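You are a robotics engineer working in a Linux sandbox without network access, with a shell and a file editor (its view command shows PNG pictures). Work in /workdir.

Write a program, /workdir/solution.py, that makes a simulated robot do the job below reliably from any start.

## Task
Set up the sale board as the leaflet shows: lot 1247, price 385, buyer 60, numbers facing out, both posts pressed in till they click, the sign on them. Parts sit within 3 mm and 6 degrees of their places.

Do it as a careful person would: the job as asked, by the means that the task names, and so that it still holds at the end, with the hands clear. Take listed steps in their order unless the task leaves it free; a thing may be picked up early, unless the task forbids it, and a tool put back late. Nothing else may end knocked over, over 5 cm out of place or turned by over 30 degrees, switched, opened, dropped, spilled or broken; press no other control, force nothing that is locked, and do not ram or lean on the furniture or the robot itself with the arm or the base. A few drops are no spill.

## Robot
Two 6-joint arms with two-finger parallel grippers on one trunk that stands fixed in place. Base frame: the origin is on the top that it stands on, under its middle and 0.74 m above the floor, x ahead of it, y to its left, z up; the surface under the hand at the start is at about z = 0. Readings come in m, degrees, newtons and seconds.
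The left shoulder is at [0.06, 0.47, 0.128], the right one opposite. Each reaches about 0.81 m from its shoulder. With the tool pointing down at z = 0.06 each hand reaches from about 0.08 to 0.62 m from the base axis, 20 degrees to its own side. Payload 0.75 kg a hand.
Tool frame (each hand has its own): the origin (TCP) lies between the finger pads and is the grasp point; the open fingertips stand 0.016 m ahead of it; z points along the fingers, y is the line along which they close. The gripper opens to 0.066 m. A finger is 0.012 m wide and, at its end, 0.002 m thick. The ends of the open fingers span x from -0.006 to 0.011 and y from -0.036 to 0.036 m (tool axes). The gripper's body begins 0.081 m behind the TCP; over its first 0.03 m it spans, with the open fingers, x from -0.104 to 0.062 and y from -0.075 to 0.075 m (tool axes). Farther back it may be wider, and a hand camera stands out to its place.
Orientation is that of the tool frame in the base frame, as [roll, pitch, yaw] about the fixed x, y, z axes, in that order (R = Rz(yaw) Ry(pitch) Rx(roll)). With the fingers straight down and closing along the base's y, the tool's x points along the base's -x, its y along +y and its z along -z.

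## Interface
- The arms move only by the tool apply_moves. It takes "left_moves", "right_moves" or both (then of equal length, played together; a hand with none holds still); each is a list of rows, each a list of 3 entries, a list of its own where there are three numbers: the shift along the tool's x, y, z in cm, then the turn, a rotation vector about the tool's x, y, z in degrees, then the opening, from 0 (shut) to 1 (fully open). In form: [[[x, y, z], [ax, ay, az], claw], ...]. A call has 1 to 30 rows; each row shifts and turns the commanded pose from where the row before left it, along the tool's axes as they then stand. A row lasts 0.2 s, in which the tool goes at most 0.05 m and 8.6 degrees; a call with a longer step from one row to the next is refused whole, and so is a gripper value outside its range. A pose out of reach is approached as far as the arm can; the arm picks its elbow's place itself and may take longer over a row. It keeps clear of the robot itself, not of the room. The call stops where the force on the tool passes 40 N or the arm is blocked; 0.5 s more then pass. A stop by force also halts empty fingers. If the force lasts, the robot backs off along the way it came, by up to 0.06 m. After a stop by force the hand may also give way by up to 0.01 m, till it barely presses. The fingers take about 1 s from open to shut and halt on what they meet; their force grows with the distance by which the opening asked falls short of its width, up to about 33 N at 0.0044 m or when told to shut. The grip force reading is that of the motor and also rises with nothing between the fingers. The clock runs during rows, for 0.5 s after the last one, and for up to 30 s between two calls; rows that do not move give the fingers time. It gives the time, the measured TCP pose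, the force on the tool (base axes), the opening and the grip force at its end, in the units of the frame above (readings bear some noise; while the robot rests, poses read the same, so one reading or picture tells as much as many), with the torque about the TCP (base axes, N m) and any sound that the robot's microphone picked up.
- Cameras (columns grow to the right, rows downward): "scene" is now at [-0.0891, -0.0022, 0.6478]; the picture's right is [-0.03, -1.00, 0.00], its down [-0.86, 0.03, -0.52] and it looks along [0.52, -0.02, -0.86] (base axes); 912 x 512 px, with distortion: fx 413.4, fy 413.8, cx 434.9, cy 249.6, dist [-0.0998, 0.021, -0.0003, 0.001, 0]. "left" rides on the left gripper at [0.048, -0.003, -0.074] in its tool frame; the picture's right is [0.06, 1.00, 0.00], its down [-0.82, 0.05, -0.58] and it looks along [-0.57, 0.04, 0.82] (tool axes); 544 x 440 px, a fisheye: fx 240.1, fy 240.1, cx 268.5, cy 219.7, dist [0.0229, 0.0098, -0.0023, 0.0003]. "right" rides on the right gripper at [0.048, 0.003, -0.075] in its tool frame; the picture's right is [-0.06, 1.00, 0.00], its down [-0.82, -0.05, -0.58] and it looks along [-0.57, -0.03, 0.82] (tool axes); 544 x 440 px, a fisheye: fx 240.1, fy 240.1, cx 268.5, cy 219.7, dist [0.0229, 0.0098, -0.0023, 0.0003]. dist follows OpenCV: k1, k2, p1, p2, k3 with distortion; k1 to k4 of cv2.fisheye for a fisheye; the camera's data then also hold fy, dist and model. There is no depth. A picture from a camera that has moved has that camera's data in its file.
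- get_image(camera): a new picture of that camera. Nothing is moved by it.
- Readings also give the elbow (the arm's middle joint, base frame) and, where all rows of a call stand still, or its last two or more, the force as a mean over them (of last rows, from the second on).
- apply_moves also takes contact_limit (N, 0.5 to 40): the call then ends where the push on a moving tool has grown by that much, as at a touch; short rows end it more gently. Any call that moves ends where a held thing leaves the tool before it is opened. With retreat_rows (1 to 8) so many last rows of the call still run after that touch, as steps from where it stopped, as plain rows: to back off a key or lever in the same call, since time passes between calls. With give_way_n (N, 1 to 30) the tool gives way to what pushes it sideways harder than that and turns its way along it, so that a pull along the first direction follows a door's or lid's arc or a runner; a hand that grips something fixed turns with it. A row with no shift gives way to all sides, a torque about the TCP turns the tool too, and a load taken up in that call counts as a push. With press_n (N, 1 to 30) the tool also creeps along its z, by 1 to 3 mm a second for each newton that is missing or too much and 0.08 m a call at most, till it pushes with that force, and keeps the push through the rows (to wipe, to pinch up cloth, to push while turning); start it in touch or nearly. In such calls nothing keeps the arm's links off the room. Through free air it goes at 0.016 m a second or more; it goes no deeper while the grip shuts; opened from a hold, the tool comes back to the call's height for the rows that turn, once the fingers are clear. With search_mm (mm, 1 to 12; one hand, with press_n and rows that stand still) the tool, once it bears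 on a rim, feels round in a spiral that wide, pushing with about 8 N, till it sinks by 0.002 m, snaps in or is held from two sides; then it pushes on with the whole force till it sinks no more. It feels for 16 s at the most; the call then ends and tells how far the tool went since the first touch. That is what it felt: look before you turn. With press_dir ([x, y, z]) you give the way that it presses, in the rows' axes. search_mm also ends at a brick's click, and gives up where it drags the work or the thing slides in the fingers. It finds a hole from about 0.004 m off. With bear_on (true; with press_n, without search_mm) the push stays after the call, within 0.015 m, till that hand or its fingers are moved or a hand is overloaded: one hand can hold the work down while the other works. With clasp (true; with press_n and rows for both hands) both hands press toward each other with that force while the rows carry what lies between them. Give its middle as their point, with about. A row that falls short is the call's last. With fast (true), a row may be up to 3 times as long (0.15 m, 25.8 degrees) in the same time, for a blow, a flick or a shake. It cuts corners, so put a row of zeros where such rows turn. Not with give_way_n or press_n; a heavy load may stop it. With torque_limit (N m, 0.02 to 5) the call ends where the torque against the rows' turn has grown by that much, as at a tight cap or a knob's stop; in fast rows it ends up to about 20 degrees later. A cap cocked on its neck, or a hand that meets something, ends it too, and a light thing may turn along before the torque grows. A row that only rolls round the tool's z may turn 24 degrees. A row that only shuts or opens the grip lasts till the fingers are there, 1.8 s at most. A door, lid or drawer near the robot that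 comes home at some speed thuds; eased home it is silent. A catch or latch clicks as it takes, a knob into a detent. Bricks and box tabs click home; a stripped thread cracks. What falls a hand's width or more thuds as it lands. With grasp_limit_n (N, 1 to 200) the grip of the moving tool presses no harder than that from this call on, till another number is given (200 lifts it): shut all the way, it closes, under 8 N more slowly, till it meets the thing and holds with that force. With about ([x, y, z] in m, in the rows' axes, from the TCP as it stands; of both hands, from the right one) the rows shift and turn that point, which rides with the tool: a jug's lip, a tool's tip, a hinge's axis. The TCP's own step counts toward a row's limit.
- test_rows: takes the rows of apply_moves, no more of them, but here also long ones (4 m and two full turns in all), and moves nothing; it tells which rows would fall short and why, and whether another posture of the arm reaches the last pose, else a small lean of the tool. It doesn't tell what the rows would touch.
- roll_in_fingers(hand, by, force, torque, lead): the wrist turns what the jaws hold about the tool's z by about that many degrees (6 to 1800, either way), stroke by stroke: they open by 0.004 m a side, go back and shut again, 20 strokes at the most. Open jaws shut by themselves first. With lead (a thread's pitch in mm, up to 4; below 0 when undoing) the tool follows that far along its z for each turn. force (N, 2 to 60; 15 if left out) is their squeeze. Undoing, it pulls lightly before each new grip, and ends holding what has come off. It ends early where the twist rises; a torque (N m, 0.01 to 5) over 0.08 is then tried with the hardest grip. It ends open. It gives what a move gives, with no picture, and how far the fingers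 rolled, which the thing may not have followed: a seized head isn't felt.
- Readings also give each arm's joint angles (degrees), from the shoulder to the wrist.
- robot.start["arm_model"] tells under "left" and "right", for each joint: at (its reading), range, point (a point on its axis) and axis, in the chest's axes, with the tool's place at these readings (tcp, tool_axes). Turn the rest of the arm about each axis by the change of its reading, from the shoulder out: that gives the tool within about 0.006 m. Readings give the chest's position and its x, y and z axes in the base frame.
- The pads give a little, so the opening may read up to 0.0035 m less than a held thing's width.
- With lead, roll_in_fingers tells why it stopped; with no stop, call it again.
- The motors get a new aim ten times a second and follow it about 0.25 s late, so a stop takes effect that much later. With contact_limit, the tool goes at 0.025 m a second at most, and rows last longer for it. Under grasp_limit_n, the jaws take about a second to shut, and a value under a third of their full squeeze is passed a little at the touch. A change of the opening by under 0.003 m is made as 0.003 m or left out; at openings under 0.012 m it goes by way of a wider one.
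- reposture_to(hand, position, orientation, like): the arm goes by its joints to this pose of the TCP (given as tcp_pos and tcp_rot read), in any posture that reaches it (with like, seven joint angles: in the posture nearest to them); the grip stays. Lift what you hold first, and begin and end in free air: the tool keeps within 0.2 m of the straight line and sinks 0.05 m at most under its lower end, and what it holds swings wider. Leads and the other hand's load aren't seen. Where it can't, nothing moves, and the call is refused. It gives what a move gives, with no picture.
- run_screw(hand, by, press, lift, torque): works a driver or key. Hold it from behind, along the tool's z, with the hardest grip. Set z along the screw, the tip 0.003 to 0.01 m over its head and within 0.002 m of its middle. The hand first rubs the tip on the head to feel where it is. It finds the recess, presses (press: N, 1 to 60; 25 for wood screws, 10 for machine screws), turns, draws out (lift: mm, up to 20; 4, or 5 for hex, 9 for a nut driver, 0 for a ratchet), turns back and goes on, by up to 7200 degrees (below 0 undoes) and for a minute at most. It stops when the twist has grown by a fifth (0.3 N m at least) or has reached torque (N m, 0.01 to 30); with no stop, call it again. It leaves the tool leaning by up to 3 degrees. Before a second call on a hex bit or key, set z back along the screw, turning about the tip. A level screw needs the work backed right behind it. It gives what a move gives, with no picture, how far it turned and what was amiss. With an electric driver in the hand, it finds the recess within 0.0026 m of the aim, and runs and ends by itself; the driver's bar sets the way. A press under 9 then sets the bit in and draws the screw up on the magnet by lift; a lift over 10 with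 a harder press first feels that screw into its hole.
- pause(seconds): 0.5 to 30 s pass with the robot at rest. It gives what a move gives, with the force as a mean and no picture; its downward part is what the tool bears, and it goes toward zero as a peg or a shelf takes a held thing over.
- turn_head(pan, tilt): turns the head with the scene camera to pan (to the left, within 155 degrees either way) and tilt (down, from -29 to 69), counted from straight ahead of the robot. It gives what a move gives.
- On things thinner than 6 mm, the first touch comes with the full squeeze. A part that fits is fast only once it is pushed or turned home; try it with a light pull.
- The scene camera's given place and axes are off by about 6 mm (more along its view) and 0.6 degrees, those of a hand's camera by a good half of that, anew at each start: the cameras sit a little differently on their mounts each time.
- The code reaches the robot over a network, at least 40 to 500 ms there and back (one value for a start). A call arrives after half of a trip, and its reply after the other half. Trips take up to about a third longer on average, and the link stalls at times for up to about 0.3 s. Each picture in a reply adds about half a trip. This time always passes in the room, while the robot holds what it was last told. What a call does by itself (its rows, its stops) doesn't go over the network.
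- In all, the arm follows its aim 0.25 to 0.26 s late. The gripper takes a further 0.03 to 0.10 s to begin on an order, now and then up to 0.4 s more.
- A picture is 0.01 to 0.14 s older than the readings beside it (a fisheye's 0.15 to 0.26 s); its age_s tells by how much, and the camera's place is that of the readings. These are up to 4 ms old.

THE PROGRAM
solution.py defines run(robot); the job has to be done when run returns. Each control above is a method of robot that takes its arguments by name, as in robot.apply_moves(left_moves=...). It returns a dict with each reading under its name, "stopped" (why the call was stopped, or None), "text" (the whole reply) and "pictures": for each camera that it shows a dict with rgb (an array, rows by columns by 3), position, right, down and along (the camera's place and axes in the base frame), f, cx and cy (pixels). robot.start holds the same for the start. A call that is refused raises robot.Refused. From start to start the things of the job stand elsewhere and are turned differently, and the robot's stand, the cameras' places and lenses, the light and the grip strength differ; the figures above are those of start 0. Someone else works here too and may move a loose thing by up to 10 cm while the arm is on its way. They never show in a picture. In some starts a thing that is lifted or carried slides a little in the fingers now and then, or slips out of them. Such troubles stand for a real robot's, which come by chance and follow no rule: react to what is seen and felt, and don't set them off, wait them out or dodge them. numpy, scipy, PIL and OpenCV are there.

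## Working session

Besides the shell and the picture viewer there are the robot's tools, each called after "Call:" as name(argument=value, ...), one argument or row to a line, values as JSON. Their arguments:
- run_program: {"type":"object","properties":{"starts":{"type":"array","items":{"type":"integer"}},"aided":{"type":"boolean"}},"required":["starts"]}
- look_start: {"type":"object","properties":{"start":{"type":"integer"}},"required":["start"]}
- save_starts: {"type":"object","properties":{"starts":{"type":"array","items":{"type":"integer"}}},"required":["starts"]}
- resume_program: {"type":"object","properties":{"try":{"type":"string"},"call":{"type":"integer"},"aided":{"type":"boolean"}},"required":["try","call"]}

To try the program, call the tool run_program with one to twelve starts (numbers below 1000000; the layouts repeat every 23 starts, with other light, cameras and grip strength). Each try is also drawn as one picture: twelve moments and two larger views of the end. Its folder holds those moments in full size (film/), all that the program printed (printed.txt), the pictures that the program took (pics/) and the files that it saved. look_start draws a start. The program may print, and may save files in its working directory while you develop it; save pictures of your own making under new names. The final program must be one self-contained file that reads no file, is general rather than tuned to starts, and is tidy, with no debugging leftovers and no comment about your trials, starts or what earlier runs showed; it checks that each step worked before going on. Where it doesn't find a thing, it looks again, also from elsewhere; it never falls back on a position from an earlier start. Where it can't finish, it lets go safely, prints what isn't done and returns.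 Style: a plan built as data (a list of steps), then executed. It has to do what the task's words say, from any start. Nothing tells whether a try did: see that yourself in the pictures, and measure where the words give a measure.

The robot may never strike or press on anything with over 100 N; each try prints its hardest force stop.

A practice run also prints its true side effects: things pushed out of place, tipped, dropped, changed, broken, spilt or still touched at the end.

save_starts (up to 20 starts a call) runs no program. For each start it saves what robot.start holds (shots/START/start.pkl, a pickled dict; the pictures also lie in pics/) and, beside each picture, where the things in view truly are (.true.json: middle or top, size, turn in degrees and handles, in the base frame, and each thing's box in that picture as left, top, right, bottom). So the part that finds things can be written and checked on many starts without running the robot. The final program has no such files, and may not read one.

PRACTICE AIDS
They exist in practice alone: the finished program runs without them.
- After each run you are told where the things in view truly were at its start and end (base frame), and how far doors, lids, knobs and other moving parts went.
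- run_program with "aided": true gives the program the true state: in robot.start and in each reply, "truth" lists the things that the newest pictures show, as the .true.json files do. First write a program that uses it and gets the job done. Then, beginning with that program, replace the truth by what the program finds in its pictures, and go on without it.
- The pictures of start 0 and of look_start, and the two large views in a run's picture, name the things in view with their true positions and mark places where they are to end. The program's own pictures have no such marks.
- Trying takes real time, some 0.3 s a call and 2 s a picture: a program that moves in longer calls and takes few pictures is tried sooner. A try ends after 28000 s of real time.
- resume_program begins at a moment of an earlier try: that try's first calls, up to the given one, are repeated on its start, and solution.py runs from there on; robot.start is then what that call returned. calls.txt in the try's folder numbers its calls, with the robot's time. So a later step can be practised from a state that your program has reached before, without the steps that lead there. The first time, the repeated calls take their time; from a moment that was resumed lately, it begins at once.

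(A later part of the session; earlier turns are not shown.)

Call:
run_program(
  starts=[3,7],
  aided=true,
)

```text
start 3: the program ran to its end; ended at 95 s after 43 calls; force stops 0; side effects: board n2 is still touched; picture: runs/013_start3/film.png
truly, at the start (base frame, m): stepped board middle [0.39, -0.041, 0.066], turned 93.0 degrees; figure three block middle [0.228, 0.394, 0.028], turned 130.0 degrees; figure one block middle [0.139, 0.083, 0.028], turned 103.0 degrees; figure zero block middle [0.487, 0.327, 0.028], turned -52.0 degrees; figure seven block middle [0.189, 0.038, 0.028], turned 142.0 degrees; figure five block middle [0.487, 0.273, 0.028], turned -16.0 degrees; figure four block middle [0.099, 0.057, 0.028], turned -84.0 degrees; figure six block middle [0.419, -0.418, 0.028], turned -171.0 degrees; figure eight block middle [0.128, -0.202, 0.028], turned -67.0 degrees; figure two block middle [0.196, -0.226, 0.028], turned -45.0 degrees; red sign middle [0.398, 0.162, 0.025], turned -1.0 degrees; brass post middle [0.249, -0.335, 0.052], turned -55.0 degrees; brass post middle [0.281, -0.38, 0.052], turned -55.0 degrees; post holder middle [0.265, -0.358, 0.012], turned -55.0 degrees; figure nine block middle [0.305, 0.273, 0.028], turned -87.0 degrees; leaflet middle [0.622, -0.402, 0.133], turned -92.0 degrees
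truly, at the end (base frame, m): stepped board middle [0.39, -0.041, 0.066], turned 93.0 degrees; figure three block middle [0.228, 0.394, 0.028], turned 130.0 degrees; figure one block middle [0.359, -0.066, 0.112], turned 92.0 degrees; figure zero block middle [0.487, 0.327, 0.028], turned -52.0 degrees; figure seven block middle [0.189, 0.038, 0.028], turned 142.0 degrees; figure five block middle [0.487, 0.273, 0.028], turned -16.0 degrees; figure four block middle [0.099, 0.057, 0.028], turned -84.0 degrees; figure six block middle [0.419, -0.418, 0.028], turned -171.0 degrees; figure eight block middle [0.128, -0.202, 0.028], turned -67.0 degrees; figure two block middle [0.246, -0.475, 0.287], turned -1.0 degrees; red sign middle [0.398, 0.162, 0.025], turned -1.0 degrees; brass post middle [0.249, -0.335, 0.052], turned -55.0 degrees; brass post middle [0.281, -0.38, 0.052], turned -55.0 degrees; post holder middle [0.265, -0.358, 0.012], turned -55.0 degrees; figure nine block middle [0.305, 0.273, 0.028], turned -87.0 degrees; dome nut middle [0.135, 0.635, 0.011], turned -56.0 degrees
At the 2 of the lot: no free way for the right hand.
At the 2 of the lot: no free way for the right hand.
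At the 2 of the lot: no free way for the right hand.
At the 2 of the lot: no free way for the right hand.
At the 2 of the lot: no free way for the right hand.
At the 2 of the lot: no free way for the right hand.
At the 2 of the lot: no free way for the right hand.
At the 2 of the lot: no free way for the right hand.
Not done: the 2 of the lot
calls 44 pictures 19 t 76.3 cpu 29

start 7: the program ran to its end; ended at 91 s after 41 calls; force stops 1, the hardest at 44 N; side effects: none; picture: runs/013_start7/film.png
truly, at the start (base frame, m): stepped board middle [0.296, -0.059, 0.066], turned -90.0 degrees; figure three block middle [0.371, 0.334, 0.028], turned -42.0 degrees; figure one block middle [0.141, 0.26, 0.028], turned 124.0 degrees; figure zero block middle [0.272, 0.18, 0.028], turned -73.0 degrees; figure seven block middle [0.484, -0.08, 0.028], turned 142.0 degrees; figure five block middle [0.254, 0.381, 0.028], turned 144.0 degrees; figure four block middle [0.156, -0.097, 0.028], turned 74.0 degrees; figure six block middle [0.167, -0.302, 0.028], turned 19.0 degrees; figure eight block middle [0.278, -0.255, 0.028], turned 60.0 degrees; figure two block middle [0.31, -0.484, 0.028], turned -115.0 degrees; red sign middle [0.523, 0.232, 0.025], turned -66.0 degrees; brass post middle [0.377, -0.383, 0.052], turned -88.0 degrees; brass post middle [0.379, -0.439, 0.052], turned -88.0 degrees; post holder middle [0.378, -0.411, 0.012], turned -88.0 degrees; leaflet middle [0.577, -0.384, 0.133], turned -91.0 degrees; figure nine block middle [0.305, 0.273, 0.028], turned -87.0 degrees
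truly, at the end (base frame, m): stepped board middle [0.296, -0.059, 0.066], turned -90.0 degrees; figure three block middle [0.371, 0.334, 0.028], turned -42.0 degrees; figure one block middle [0.144, 0.263, 0.009], turned 132.0 degrees; figure zero block middle [0.272, 0.18, 0.028], turned -73.0 degrees; figure seven block middle [0.484, -0.08, 0.028], turned 142.0 degrees; figure five block middle [0.254, 0.381, 0.028], turned 144.0 degrees; figure four block middle [0.156, -0.097, 0.028], turned 74.0 degrees; figure six block middle [0.167, -0.302, 0.028], turned 19.0 degrees; figure eight block middle [0.278, -0.255, 0.028], turned 60.0 degrees; figure two block middle [0.31, -0.484, 0.028], turned -115.0 degrees; red sign middle [0.523, 0.232, 0.025], turned -66.0 degrees; brass post middle [0.377, -0.383, 0.052], turned -88.0 degrees; brass post middle [0.379, -0.439, 0.052], turned -88.0 degrees; figure nine block middle [0.305, 0.273, 0.028], turned -87.0 degrees; post holder middle [0.378, -0.411, 0.012], turned -88.0 degrees; leaflet middle [0.577, -0.384, 0.133], turned -91.0 degrees
At the 1 of the lot: the white does not show where it should.
At the 1 of the lot: the white does not show where it should.
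At the 1 of the lot: the white does not show where it should.
At the 1 of the lot: the white does not show where it should.
At the 1 of the lot: the white does not show where it should.
At the 1 of the lot: the white does not show where it should.
At the 1 of the lot: the white does not show where it should.
At the 1 of the lot: the white does not show where it should.
Not done: the 1 of the lot
calls 42 pictures 18 t 90.7 cpu 15
```

```bash
cd /workdir; cat > dev/n.sh <<'EOF'
#!/bin/bash
# n.sh RUN START [grep args]: the notes of a try
f=/workdir/runs/$(printf %03d $1)_start$2/notes.txt; shift 2
sed 's/np.float64(\([^)]*\))/\1/g; s/  */ /g' $f | cut -c1-${W:-230} | grep "${@:-.}"
EOF
chmod +x dev/n.sh; dev/n.sh 13 3 -v 'found scene' | head -40; echo; dev/n.sh 13 7 -v 'found scene' | head -24
```

```text
[5 t=11.0] ===== the 1 of the lot
[7 t=21.2] plan 5.2 [(0, 'l', 130, 3.9), (1, 'l', 10, 1.3)]
[7 t=21.2] plan 5.2 [(0, 'l', 130, 3.9), (1, 'l', 10, 1.3)]
[10 t=30.5] miss left board 9 [(44, 0.43, 0.93, 0), (43, 0.5, 0.95, 0)]
[12 t=32.8] home [ 0.22 -1.46 -0.04] [0.04 0.29 0.34]
[13 t=34.9] shut white 16.8 for 18.0
[14 t=36.7] plan 1.3 [(0, 'l', 480, 1.5), (1, 'l', 480, 1.3)]
[18 t=42.5] home [-0.27 -0.59 1.35] [0.09 0.33 0.07]
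[20 t=44.5] home [ 0.45 -0.45 1.46] [ 0.14 0.07 -0.14]
[22 t=46.6] home [ 0.73 -0.77 -2.34] [ 0.13 0.07 -0.15]
[23 t=49.3] entered 6.9
[24 t=50.9] lowered to -0.9 for 0.0 4 [ 5. -5. 11.]
[27 t=54.6] put white [-0.83 -0.17 0.11 0.01 0.13 -0.4 ]
[29 t=60.0] ===== the 2 of the lot
[29 t=60.0] plan 0.5 [(0, 'r', 6, 0.1), (1, 'r', 6, 0.4)]
[33 t=67.8] home [-0.97 -1.69 -0.86] [ 0.12 -0.15 0.12]
[34 t=69.6] shut white 16.8 for 18.0
[35 t=71.4] plan 0.4 [(0, 'r', 480, 0.1), (1, 'r', 480, 0.4)]
[35 t=71.4] TROUBLE no free way for the right hand
[37 t=76.3] plan 0.6 [(0, 'r', 480, 0.0), (1, 'r', 480, 0.6)]
[37 t=76.3] TROUBLE no free way for the right hand
[38 t=76.3] plan 0.6 [(0, 'r', 480, 0.0), (1, 'r', 480, 0.6)]
[38 t=76.3] TROUBLE no free way for the right hand
[39 t=76.3] plan 0.6 [(0, 'r', 480, 0.0), (1, 'r', 480, 0.6)]
[39 t=76.3] TROUBLE no free way for the right hand
[40 t=76.3] plan 0.6 [(0, 'r', 480, 0.0), (1, 'r', 480, 0.6)]
[40 t=76.3] TROUBLE no free way for the right hand
[41 t=76.3] plan 0.6 [(0, 'r', 480, 0.0), (1, 'r', 480, 0.6)]
[41 t=76.3] TROUBLE no free way for the right hand
[42 t=76.3] plan 0.6 [(0, 'r', 480, 0.0), (1, 'r', 480, 0.6)]
[42 t=76.3] TROUBLE no free way for the right hand
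[43 t=76.3] plan 0.6 [(0, 'r', 480, 0.0), (1, 'r', 480, 0.6)]
[43 t=76.3] TROUBLE no free way for the right hand

[5 t=7.2] ===== the 1 of the lot
[7 t=16.5] miss right yellow 21 [(22, 0.5, 0.92, 3), (23, 0.9, 0.9, 2)]
[7 t=16.5] plan 1.2 [(0, 'l', 24, 0.4), (1, 'l', 24, 0.8)]
[10 t=23.9] apply_moves {'stopped': 'stopped in row 5 (left hand): the force on the tool passed its limit at 44 N (the readings are from after the stop); the commanded pose is now the measured one'}
[11 t=23.9] miss left white 17 [(70, 0.01, 0.88, 0), (86, 0.19, 0.72, 2)]
[11 t=23.9] TROUBLE the white does not show where it should
[15 t=33.0] miss scene white 17 [(38, 0.42, 0.95, 0), (37, 0.47, 0.92, 1)]
[15 t=33.0] plan 0.6 [(0, 'l', 23, 0.1), (1, 'l', 23, 0.5)]
[17 t=37.7] miss left white 17 [(64, 0.1, 0.77, 0), (82, 0.35, 0.77, 2)]
[17 t=37.7] TROUBLE the white does not show where it should
[19 t=41.8] miss scene white 17 [(38, 0.36, 0.92, 0), (37, 0.47, 0.95, 1)]
[19 t=41.8] plan 0.6 [(0, 'l', 23, 0.1), (1, 'l', 23, 0.5)]
[21 t=46.4] miss left white 17 [(56, 0.13, 0.77, 0), (74, 0.28, 0.76, 2)]
[21 t=46.4] TROUBLE the white does not show where it should
[23 t=50.5] miss scene white 17 [(38, 0.38, 0.96, 0), (37, 0.43, 0.93, 1)]
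[23 t=50.5] plan 0.6 [(0, 'l', 23, 0.1), (1, 'l', 23, 0.5)]
[25 t=55.2] miss left white 17 [(64, 0.16, 0.82, 1), (85, 0.39, 0.79, 2)]
[25 t=55.2] TROUBLE the white does not show where it should
[27 t=59.4] miss scene white 17 [(38, 0.36, 0.91, 0), (37, 0.4, 0.95, 1)]
[27 t=59.4] plan 0.6 [(0, 'l', 23, 0.1), (1, 'l', 23, 0.5)]
[29 t=64.0] miss left white 17 [(65, 0.12, 0.79, 1), (74, 0.33, 0.75, 2)]
[29 t=64.0] TROUBLE the white does not show where it should
[31 t=68.1] miss scene white 17 [(38, 0.36, 0.87, 0), (37, 0.39, 0.91, 1)]
[31 t=68.1] plan 0.6 [(0, 'l', 23, 0.1), (1, 'l', 23, 0.5)]
```

View /workdir/runs/013_start7/film.png

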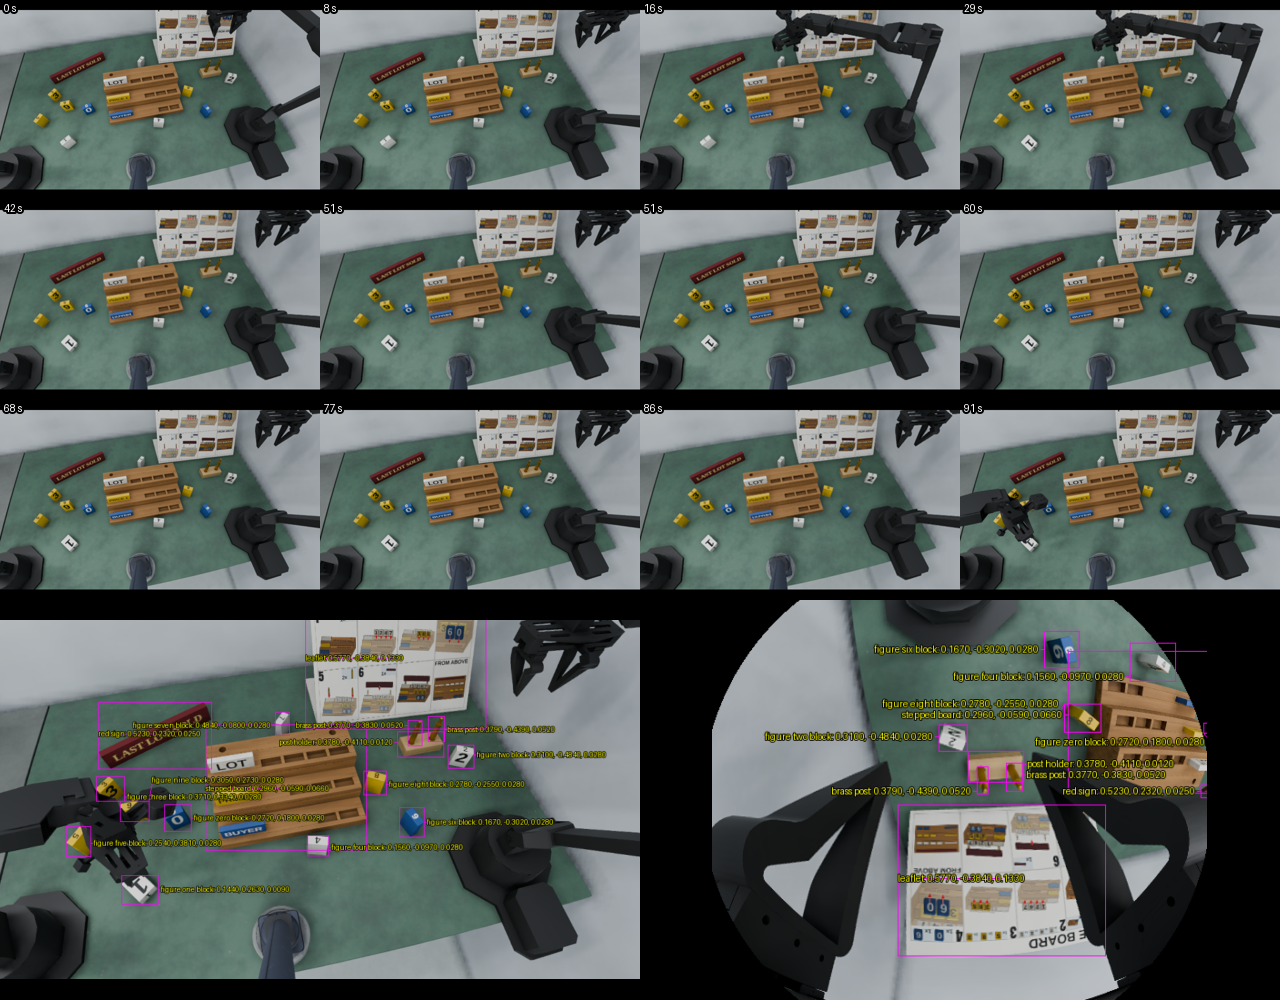

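```bash
cd /workdir && wc -l src/* && ls runs | tail -20
```

```text
  129 src/10_geometry.py
  166 src/20_shapes.py
  253 src/30_view.py
   55 src/35_digits.py
  310 src/40_belief.py
   82 src/60_paths.py
  192 src/65_planner.py
  135 src/70_arms.py
  319 src/80_job.py
 1641 total
007_start1
008_start1
009_start1
010_start1
010_start3
011_start0
011_start1
011_start10
011_start11
011_start2
011_start3
011_start4
011_start5
011_start6
011_start7
011_start8
011_start9
012_start0
013_start3
013_start7
```

```bash
cd /workdir && cat src/10_geometry.py src/20_shapes.py
```

```text
"""Sets up the sale board: number blocks into their pockets, two posts pressed home, the sign on top.

One Kalman filter holds the arms' and cameras' errors and the pose of every thing; it is fed by
fitting edge models of the things to the pictures. A planner picks hand, grip and path for each move.
Metres and radians throughout; a pose is a 4 x 4 matrix; a thing's frame has x to its right, y to
its back and z up, with the origin in the middle of its foot.
"""
import contextlib
import itertools
from collections import namedtuple

import cv2
import numpy as np
from scipy.spatial import ConvexHull
from scipy.spatial.transform import Rotation

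MM, DEG = 1e-3, np.pi / 180
HANDS = ('left', 'right')
UP = np.array([0., 0., 1.])


class Trouble(Exception):
    """A step went otherwise than planned."""


# ---------------------------------------------------------------- poses

def pose(position=(0, 0, 0), rotation=np.eye(3)):
    position, rotation = np.asarray(position, float), np.asarray(rotation, float)
    T = np.zeros(np.broadcast_shapes(position.shape[:-1], rotation.shape[:-2]) + (4, 4))
    T[..., :3, :3], T[..., :3, 3], T[..., 3, 3] = rotation, position, 1
    return T


def turn(axis, angle):
    """The pose turned about axis 0, 1 or 2; angle may be an array."""
    i, j = (axis + 1) % 3, (axis + 2) % 3
    T = np.zeros(np.shape(angle) + (4, 4))
    T[..., axis, axis] = T[..., 3, 3] = 1
    T[..., i, i] = T[..., j, j] = np.cos(angle)
    T[..., j, i] = np.sin(angle)
    T[..., i, j] = -T[..., j, i]
    return T


def shift(x=0., y=0., z=0.):
    return pose((x, y, z))


def inv(T):
    R = np.swapaxes(T[..., :3, :3], -1, -2)
    return pose(-(R @ T[..., :3, 3:])[..., 0], R)


def apply(T, points):
    return np.atleast_2d(points) @ np.swapaxes(T[..., :3, :3], -1, -2) + T[..., None, :3, 3]


def twist(d):
    """The pose of a shift and a rotation vector."""
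    return pose(d[..., :3], Rotation.from_rotvec(d[..., 3:]).as_matrix())


def untwist(T):
    return np.concatenate([T[..., :3, 3], Rotation.from_matrix(T[..., :3, :3]).as_rotvec()], -1)


def carry(T):
    """The matrix that takes a small twist in the frame T to the same motion in T's parent frame."""
    R = T[:3, :3]
    return np.block([[R, np.cross(T[:3, 3], R.T).T], [np.zeros((3, 3)), R]])


def norm(v):
    return np.linalg.norm(v, axis=-1)


def unit(v):
    return v / (norm(v)[..., None] + 1e-12)


# ---------------------------------------------------------------- the arms' kinematics

SHOULDER = {'left': np.array([.06, .47, .128]), 'right': np.array([.06, -.47, .128])}
ELBOW, FOREARM, HAND_LENGTH = np.array([.0595, 0, .3]), .3, .2
JOINT_LOW = {hand: np.array([waist, -95, 34, -120, 14, -170]) * DEG for hand, waist in zip(HANDS, (-75, -60))}
JOINT_HIGH = {hand: np.array([waist, 66, 165, 120, 121, 170]) * DEG for hand, waist in zip(HANDS, (60, 75))}


def links(hand, q):
    """The frames of the six joints and of the tool at joint angles q."""
    waist = pose(SHOULDER[hand]) @ turn(2, q[..., 0])
    shoulder = waist @ turn(1, q[..., 1])
    elbow = shoulder @ pose(ELBOW) @ turn(1, q[..., 2])
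    roll = elbow @ shift(z=FOREARM) @ turn(2, q[..., 3])
    pitch = roll @ turn(1, q[..., 4])
    wrist = pitch @ turn(2, q[..., 5])
    return waist, shoulder, elbow, roll, pitch, wrist, wrist @ shift(z=HAND_LENGTH)


def forward(hand, q):
    return links(hand, q)[-1]


def inverse(hand, T):
    """The joint angles, elbow up, of a tool pose; beyond reach they are those of the stretched arm."""
    w = T[..., :3, 3] - HAND_LENGTH * T[..., :3, 2] - SHOULDER[hand]
    upper, crook = norm(ELBOW), np.arctan2(ELBOW[0], ELBOW[2])
    bend = np.arccos(np.clip((norm(w) ** 2 - upper ** 2 - FOREARM ** 2) / (2 * upper * FOREARM), -1, 1))
    waist = np.arctan2(w[..., 1], w[..., 0])
    shoulder = (np.arctan2(norm(w[..., :2]), w[..., 2]) - crook
                - np.arctan2(FOREARM * np.sin(bend), upper + FOREARM * np.cos(bend)))
    M = turn(1, -shoulder - bend - crook) @ turn(2, -waist) @ T
    return np.stack([waist, shoulder, bend + crook, np.arctan2(M[..., 1, 2], M[..., 0, 2]),
                     np.arccos(np.clip(M[..., 2, 2], -1, 1)), np.arctan2(M[..., 2, 1], -M[..., 2, 0])], -1)


def leeway(hand, q):
    """How far the joints are from the ends of their working ranges (below 0: outside)."""
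    return np.minimum(q - JOINT_LOW[hand], JOINT_HIGH[hand] - q).min(-1)


def jacobian(hand, q):
    """The tool's speed and spin (base axes) for each joint's speed."""
    *frames, tool = links(hand, q)
    axes = np.array([F[:3, k] for F, k in zip(frames, (2, 1, 1, 2, 1, 2))])
    return np.hstack([np.cross(axes, [tool[:3, 3] - F[:3, 3] for F in frames]), axes]).T


# ---------------------------------------------------------------- shapes

# Each paint's colour on an upright face and on a level one.
PAINTS = dict(mat=((108, 140, 118), (108, 140, 118)), wood=((120, 88, 44), (175, 140, 91)),
              white=((172, 180, 165), (223, 230, 218)), yellow=((156, 132, 25), (224, 204, 126)),
              blue=((35, 77, 104), (87, 134, 180)), red=((86, 40, 33), (141, 70, 68)),
              brass=((130, 98, 18), (140, 110, 40)), pine=((147, 131, 87), (200, 178, 135)),
              robot=((38, 42, 40), (48, 53, 50)))
PALETTE, ROOM_COLOUR = np.array(list(PAINTS.values()), float), np.array([185, 194, 185])
MAT, WHITE, ROBOT = (list(PAINTS).index(paint) for paint in ('mat', 'white', 'robot'))
MOST_PLANES = 14


def box(x0, x1, y0, y1, z0, z1):
    return np.array(list(itertools.product((x0, x1), (y0, y1), (z0, z1)))) * MM


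def ring(radius, z, x=0, y=0):
    a = np.arange(12) * 30 * DEG
    return np.c_[x + radius * np.cos(a), y + radius * np.sin(a), np.full(12, z)] * MM


def rod(radius, z0, z1, x=0, y=0):
    return np.vstack([ring(radius, z0, x, y), ring(radius, z1, x, y)])


class Shape:
    """Convex solids, each (corners, paint), and the rims of holes in their tops.

    An edge is its two ends and the normals of its two faces; those of the rims come last.
    """

    def __init__(self, solids, rims=()):
        planes, edges, owners = [], [], []
        for n, (corners, _) in enumerate(solids):
            hull = ConvexHull(corners)
            faces = np.round(hull.equations, 6) + 0.
            planes.append(np.resize(np.unique(faces, axis=0), (MOST_PLANES, 4)))
            for f, triangle in enumerate(hull.simplices):
                for k, g in enumerate(hull.neighbors[f]):
                    if g > f and faces[f, :3] @ faces[g, :3] < .9999:
                        edges.append([*corners[np.delete(triangle, k)], faces[f, :3], faces[g, :3]])
                        owners.append(n)
        for rim in rims:
            edges += [[a, b, UP, UP] for a, b in zip(rim, np.roll(rim, -1, 0))]
        self.edges, self.planes = np.array(edges), np.array(planes)
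        self.corners = [corners for corners, _ in solids]
        self.paints = np.array([list(PAINTS).index(paint) for _, paint in solids])
        self.edge_paints = self.paints[owners]
        self.centres = np.array([corners.mean(0) for corners in self.corners])
        self.radii = np.array([norm(corners - corners.mean(0)).max() for corners in self.corners])
        self.low, self.high = np.vstack(self.corners).min(0), np.vstack(self.corners).max(0)
        self.middle = (self.low + self.high) / 2
        self.outline = np.vstack([np.linspace(a, b, 2 + int(norm(b - a) / .012)) for a, b, _, _ in self.edges])


def resting_poses(shape):
    """A shape on the table on each of its faces, the upright one first."""
    turns = [np.eye(4), turn(0, np.pi)] + [turn(axis, side * 90 * DEG) for axis in (0, 1) for side in (-1, 1)]
    return [shift(z=-apply(T, np.vstack(shape.corners))[:, 2].min()) @ T for T in turns]


def skin(corners, spacing):
    """Points all over a solid whose eight corners are ordered like those of a box."""
    c = corners.reshape(2, 2, 2, 3)
    steps = [np.linspace(0, 1, 1 + int(np.ceil(norm(np.diff(c, axis=k)).max() / spacing))) for k in range(3)]
    u = np.array(list(itertools.product(*steps)))
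    u = u[((u == 0) | (u == 1)).any(1)]
    return np.einsum('ni,nj,nk,ijkd->nd', *[np.c_[1 - w, w] for w in u.T], c)


# The board's steps from the top down: paint of the row, front, back, height, line of the pockets, their count (mm).
STEPS = (('white', 12, 100, 98, 32, 4), ('yellow', -44, 12, 60, -24, 3), ('blue', -100, -44, 22, -80, 2))
POCKET_DEPTH, POST_DEPTH, POST_SHOULDER, POST_LENGTH = 14, 25, 77, 95
POCKETS = {paint: [(121 - 48 * k, y, height) for k in reversed(range(count))]
           for paint, _, _, height, y, count in STEPS}
HOLES = [(-120, 84, 98), (120, 84, 98)]

BOARD = Shape([(box(-155, 155, front, back, 0, height), 'wood') for _, front, back, height, _, _ in STEPS]
              + [(box(-147, -57, y - 6, y + 6, height, height + 34), paint) for paint, _, _, height, y, _ in STEPS],
              [box(x - 20.7, x + 20.7, y - 9.75, y + 9.75, z, z)[[0, 4, 6, 2]]
               for row in POCKETS.values() for x, y, z in row] + [ring(7.4, z, x, y) for x, y, z in HOLES])
BLOCKS = {paint: Shape([(box(-20, 20, -9, 9, 0, 56), paint)]) for paint in POCKETS}
POST = Shape([(rod(7.1, 0, POST_SHOULDER), 'brass'), (rod(4.05, POST_SHOULDER, POST_LENGTH), 'brass')])
HOLDER = Shape([(box(-50, 50, -22, 22, 0, 24), 'pine')])
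SIGN = Shape([(box(-140, 140, -9, 9, 0, 50), 'red')])
LEAFLET = Shape([(apply(shift(y=-96.5 * MM) @ turn(0, -26.9 * DEG), box(-210, 210, 0, 3, 0, 297)), 'white'),
                 (box(-210, 210, -94, 96.5, 0, 1), 'white')])
POLE_LEAN = turn(1, -12.2 * DEG)
BODY = Shape([(rod(52, 0, 40), 'robot'), (apply(POLE_LEAN, rod(36, 0, 620)), 'robot')]
             + [(corners, 'robot') for y in (-470, 470)
                for corners in (rod(108, 0, 24, 60, y), rod(62, 0, 170, 60, y), box(-140, 0, y - 42, y + 42, 0, 50))])

# A finger's sections along the tool's z: z, then x and y (beyond the half opening) from and to (mm).
FINGER = ((16, -1.8, 8.1, 0, 2), (-20, -14.5, 15, 3.5, 18.3), (-40, -23, 23, 5.5, 27), (-68, -29, 29, 7, 29))
FINGER_PIECES = [np.array([[s[1 + i], s[3 + j], s[0]] for i in (0, 1) for j in (0, 1) for s in pair]) * MM
                 for pair in zip(FINGER, FINGER[1:])]
HAND_PIECES = [box(-36, 30, -75, 75, -100, -68), box(-104, -55, -26, 26, -130, -83), box(40, 62, -9, 9, -90, -68),
               box(-35, 35, -35, 35, -230, -100)]
FINGERS = {side: Shape([(corners * (1, side, 1), 'robot') for corners in FINGER_PIECES]) for side in (-1, 1)}
FINGERTIPS = {side: Shape([(FINGER_PIECES[0] * (1, side, 1), 'robot')]) for side in (-1, 1)}
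PALM = Shape([(corners, 'robot') for corners in HAND_PIECES])
UPPER_ARM = Shape([(box(-35, 35, -48, 48, -30, 320), 'robot'), (box(0, 95, -48, 48, 265, 335), 'robot')])
LOWER_ARM = Shape([(rod(46, 0, 320), 'robot')])
FULL_OPENING = .066
PAD = np.array([3., 0, 12]) * MM


def gripper_points():
    """Points on the gripper, the side to which each opens, and the room that each needs."""
    parts = [(skin(corners * (1, side, 1), spacing * MM), side, room * MM) for side in (-1, 1)
             for corners, spacing, room in zip(FINGER_PIECES, (8, 14, 16), (0, 2, 3))]
    parts += [(skin(corners, spacing * MM), 0, room * MM)
              for corners, spacing, room in zip(HAND_PIECES, (17, 18, 12, 26), (4, 5, 3, 10))]
    return (np.vstack([p for p, _, _ in parts]),
            *(np.concatenate([np.full(len(part[0]), part[k]) for part in parts]) for k in (1, 2)))


GRIPPER, GRIPPER_SIDE, GRIPPER_ROOM = gripper_points()


def arm_bodies(hand, q, opening):
    _, shoulder, elbow, _, _, _, tool = links(hand, q)
    return ([(UPPER_ARM, shoulder), (LOWER_ARM, elbow), (PALM, tool)]
            + [(FINGERS[side], tool @ shift(y=side * opening / 2)) for side in FINGERS])


class Solids:
    """The solids of several bodies, each (shape, pose), in the base frame."""

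    def __init__(self, bodies):
        self.planes = np.vstack([shape.planes @ inv(T) for shape, T in bodies])
        self.centres = np.vstack([apply(T, shape.centres) for shape, T in bodies])
        self.radii = np.concatenate([shape.radii for shape, _ in bodies])
        self.paints = np.concatenate([shape.paints for shape, _ in bodies])
        self.owners = np.concatenate([[k] * len(shape.paints) for k, (shape, _) in enumerate(bodies)])

    def distance(self, points, within=.05):
        """Each point's distance to the nearest solid, up to `within` (below 0: inside it)."""
        flat = points.reshape(-1, 3)
        nearest = np.full(len(flat), within)
        gaps = norm(self.centres - np.clip(self.centres, flat.min(0), flat.max(0))) - self.radii
        for k in np.flatnonzero(gaps < within):
            close = np.flatnonzero(((flat - self.centres[k]) ** 2).sum(1) < (self.radii[k] + within) ** 2)
            heights = self.planes[k, :, :3] @ flat[close].T + self.planes[k, :, 3:]
            nearest[close] = np.minimum(nearest[close], heights.max(0))
        return nearest.reshape(points.shape[:-1])

    def cast(self, origin, rays):
        """For each ray: how far it goes, and the body (-1: none), the paint and the colour that it meets."""
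        depth, solid, level = np.full(len(rays), np.inf), np.full(len(rays), -1), np.zeros((len(rays), 1))
        toward = self.centres - origin
        grazing = np.where(norm(toward) > self.radii, np.sqrt(abs(norm(toward) ** 2 - self.radii ** 2)), -np.inf)
        passes = rays @ toward.T > grazing
        for k in np.flatnonzero(passes.any(0)):
            i, planes = np.flatnonzero(passes[:, k]), self.planes[k]
            slope = rays[i] @ planes[:, :3].T + 1e-12
            t = -(planes[:, :3] @ origin + planes[:, 3]) / slope
            entries = np.where(slope < 0, t, -np.inf)
            enter, leave = entries.max(1), np.where(slope < 0, np.inf, t).min(1)
            hit = (0 < enter) & (enter < leave) & (enter < depth[i])
            depth[i[hit]], solid[i[hit]] = enter[hit], k
            level[i[hit], 0] = np.maximum(planes[entries[hit].argmax(1), 2], 0)
        paint = np.append(self.paints, MAT)[solid]
        colour = PALETTE[paint, 0] * (1 - level) + PALETTE[paint, 1] * level
        return depth, np.append(self.owners, -1)[solid], paint, colour
```

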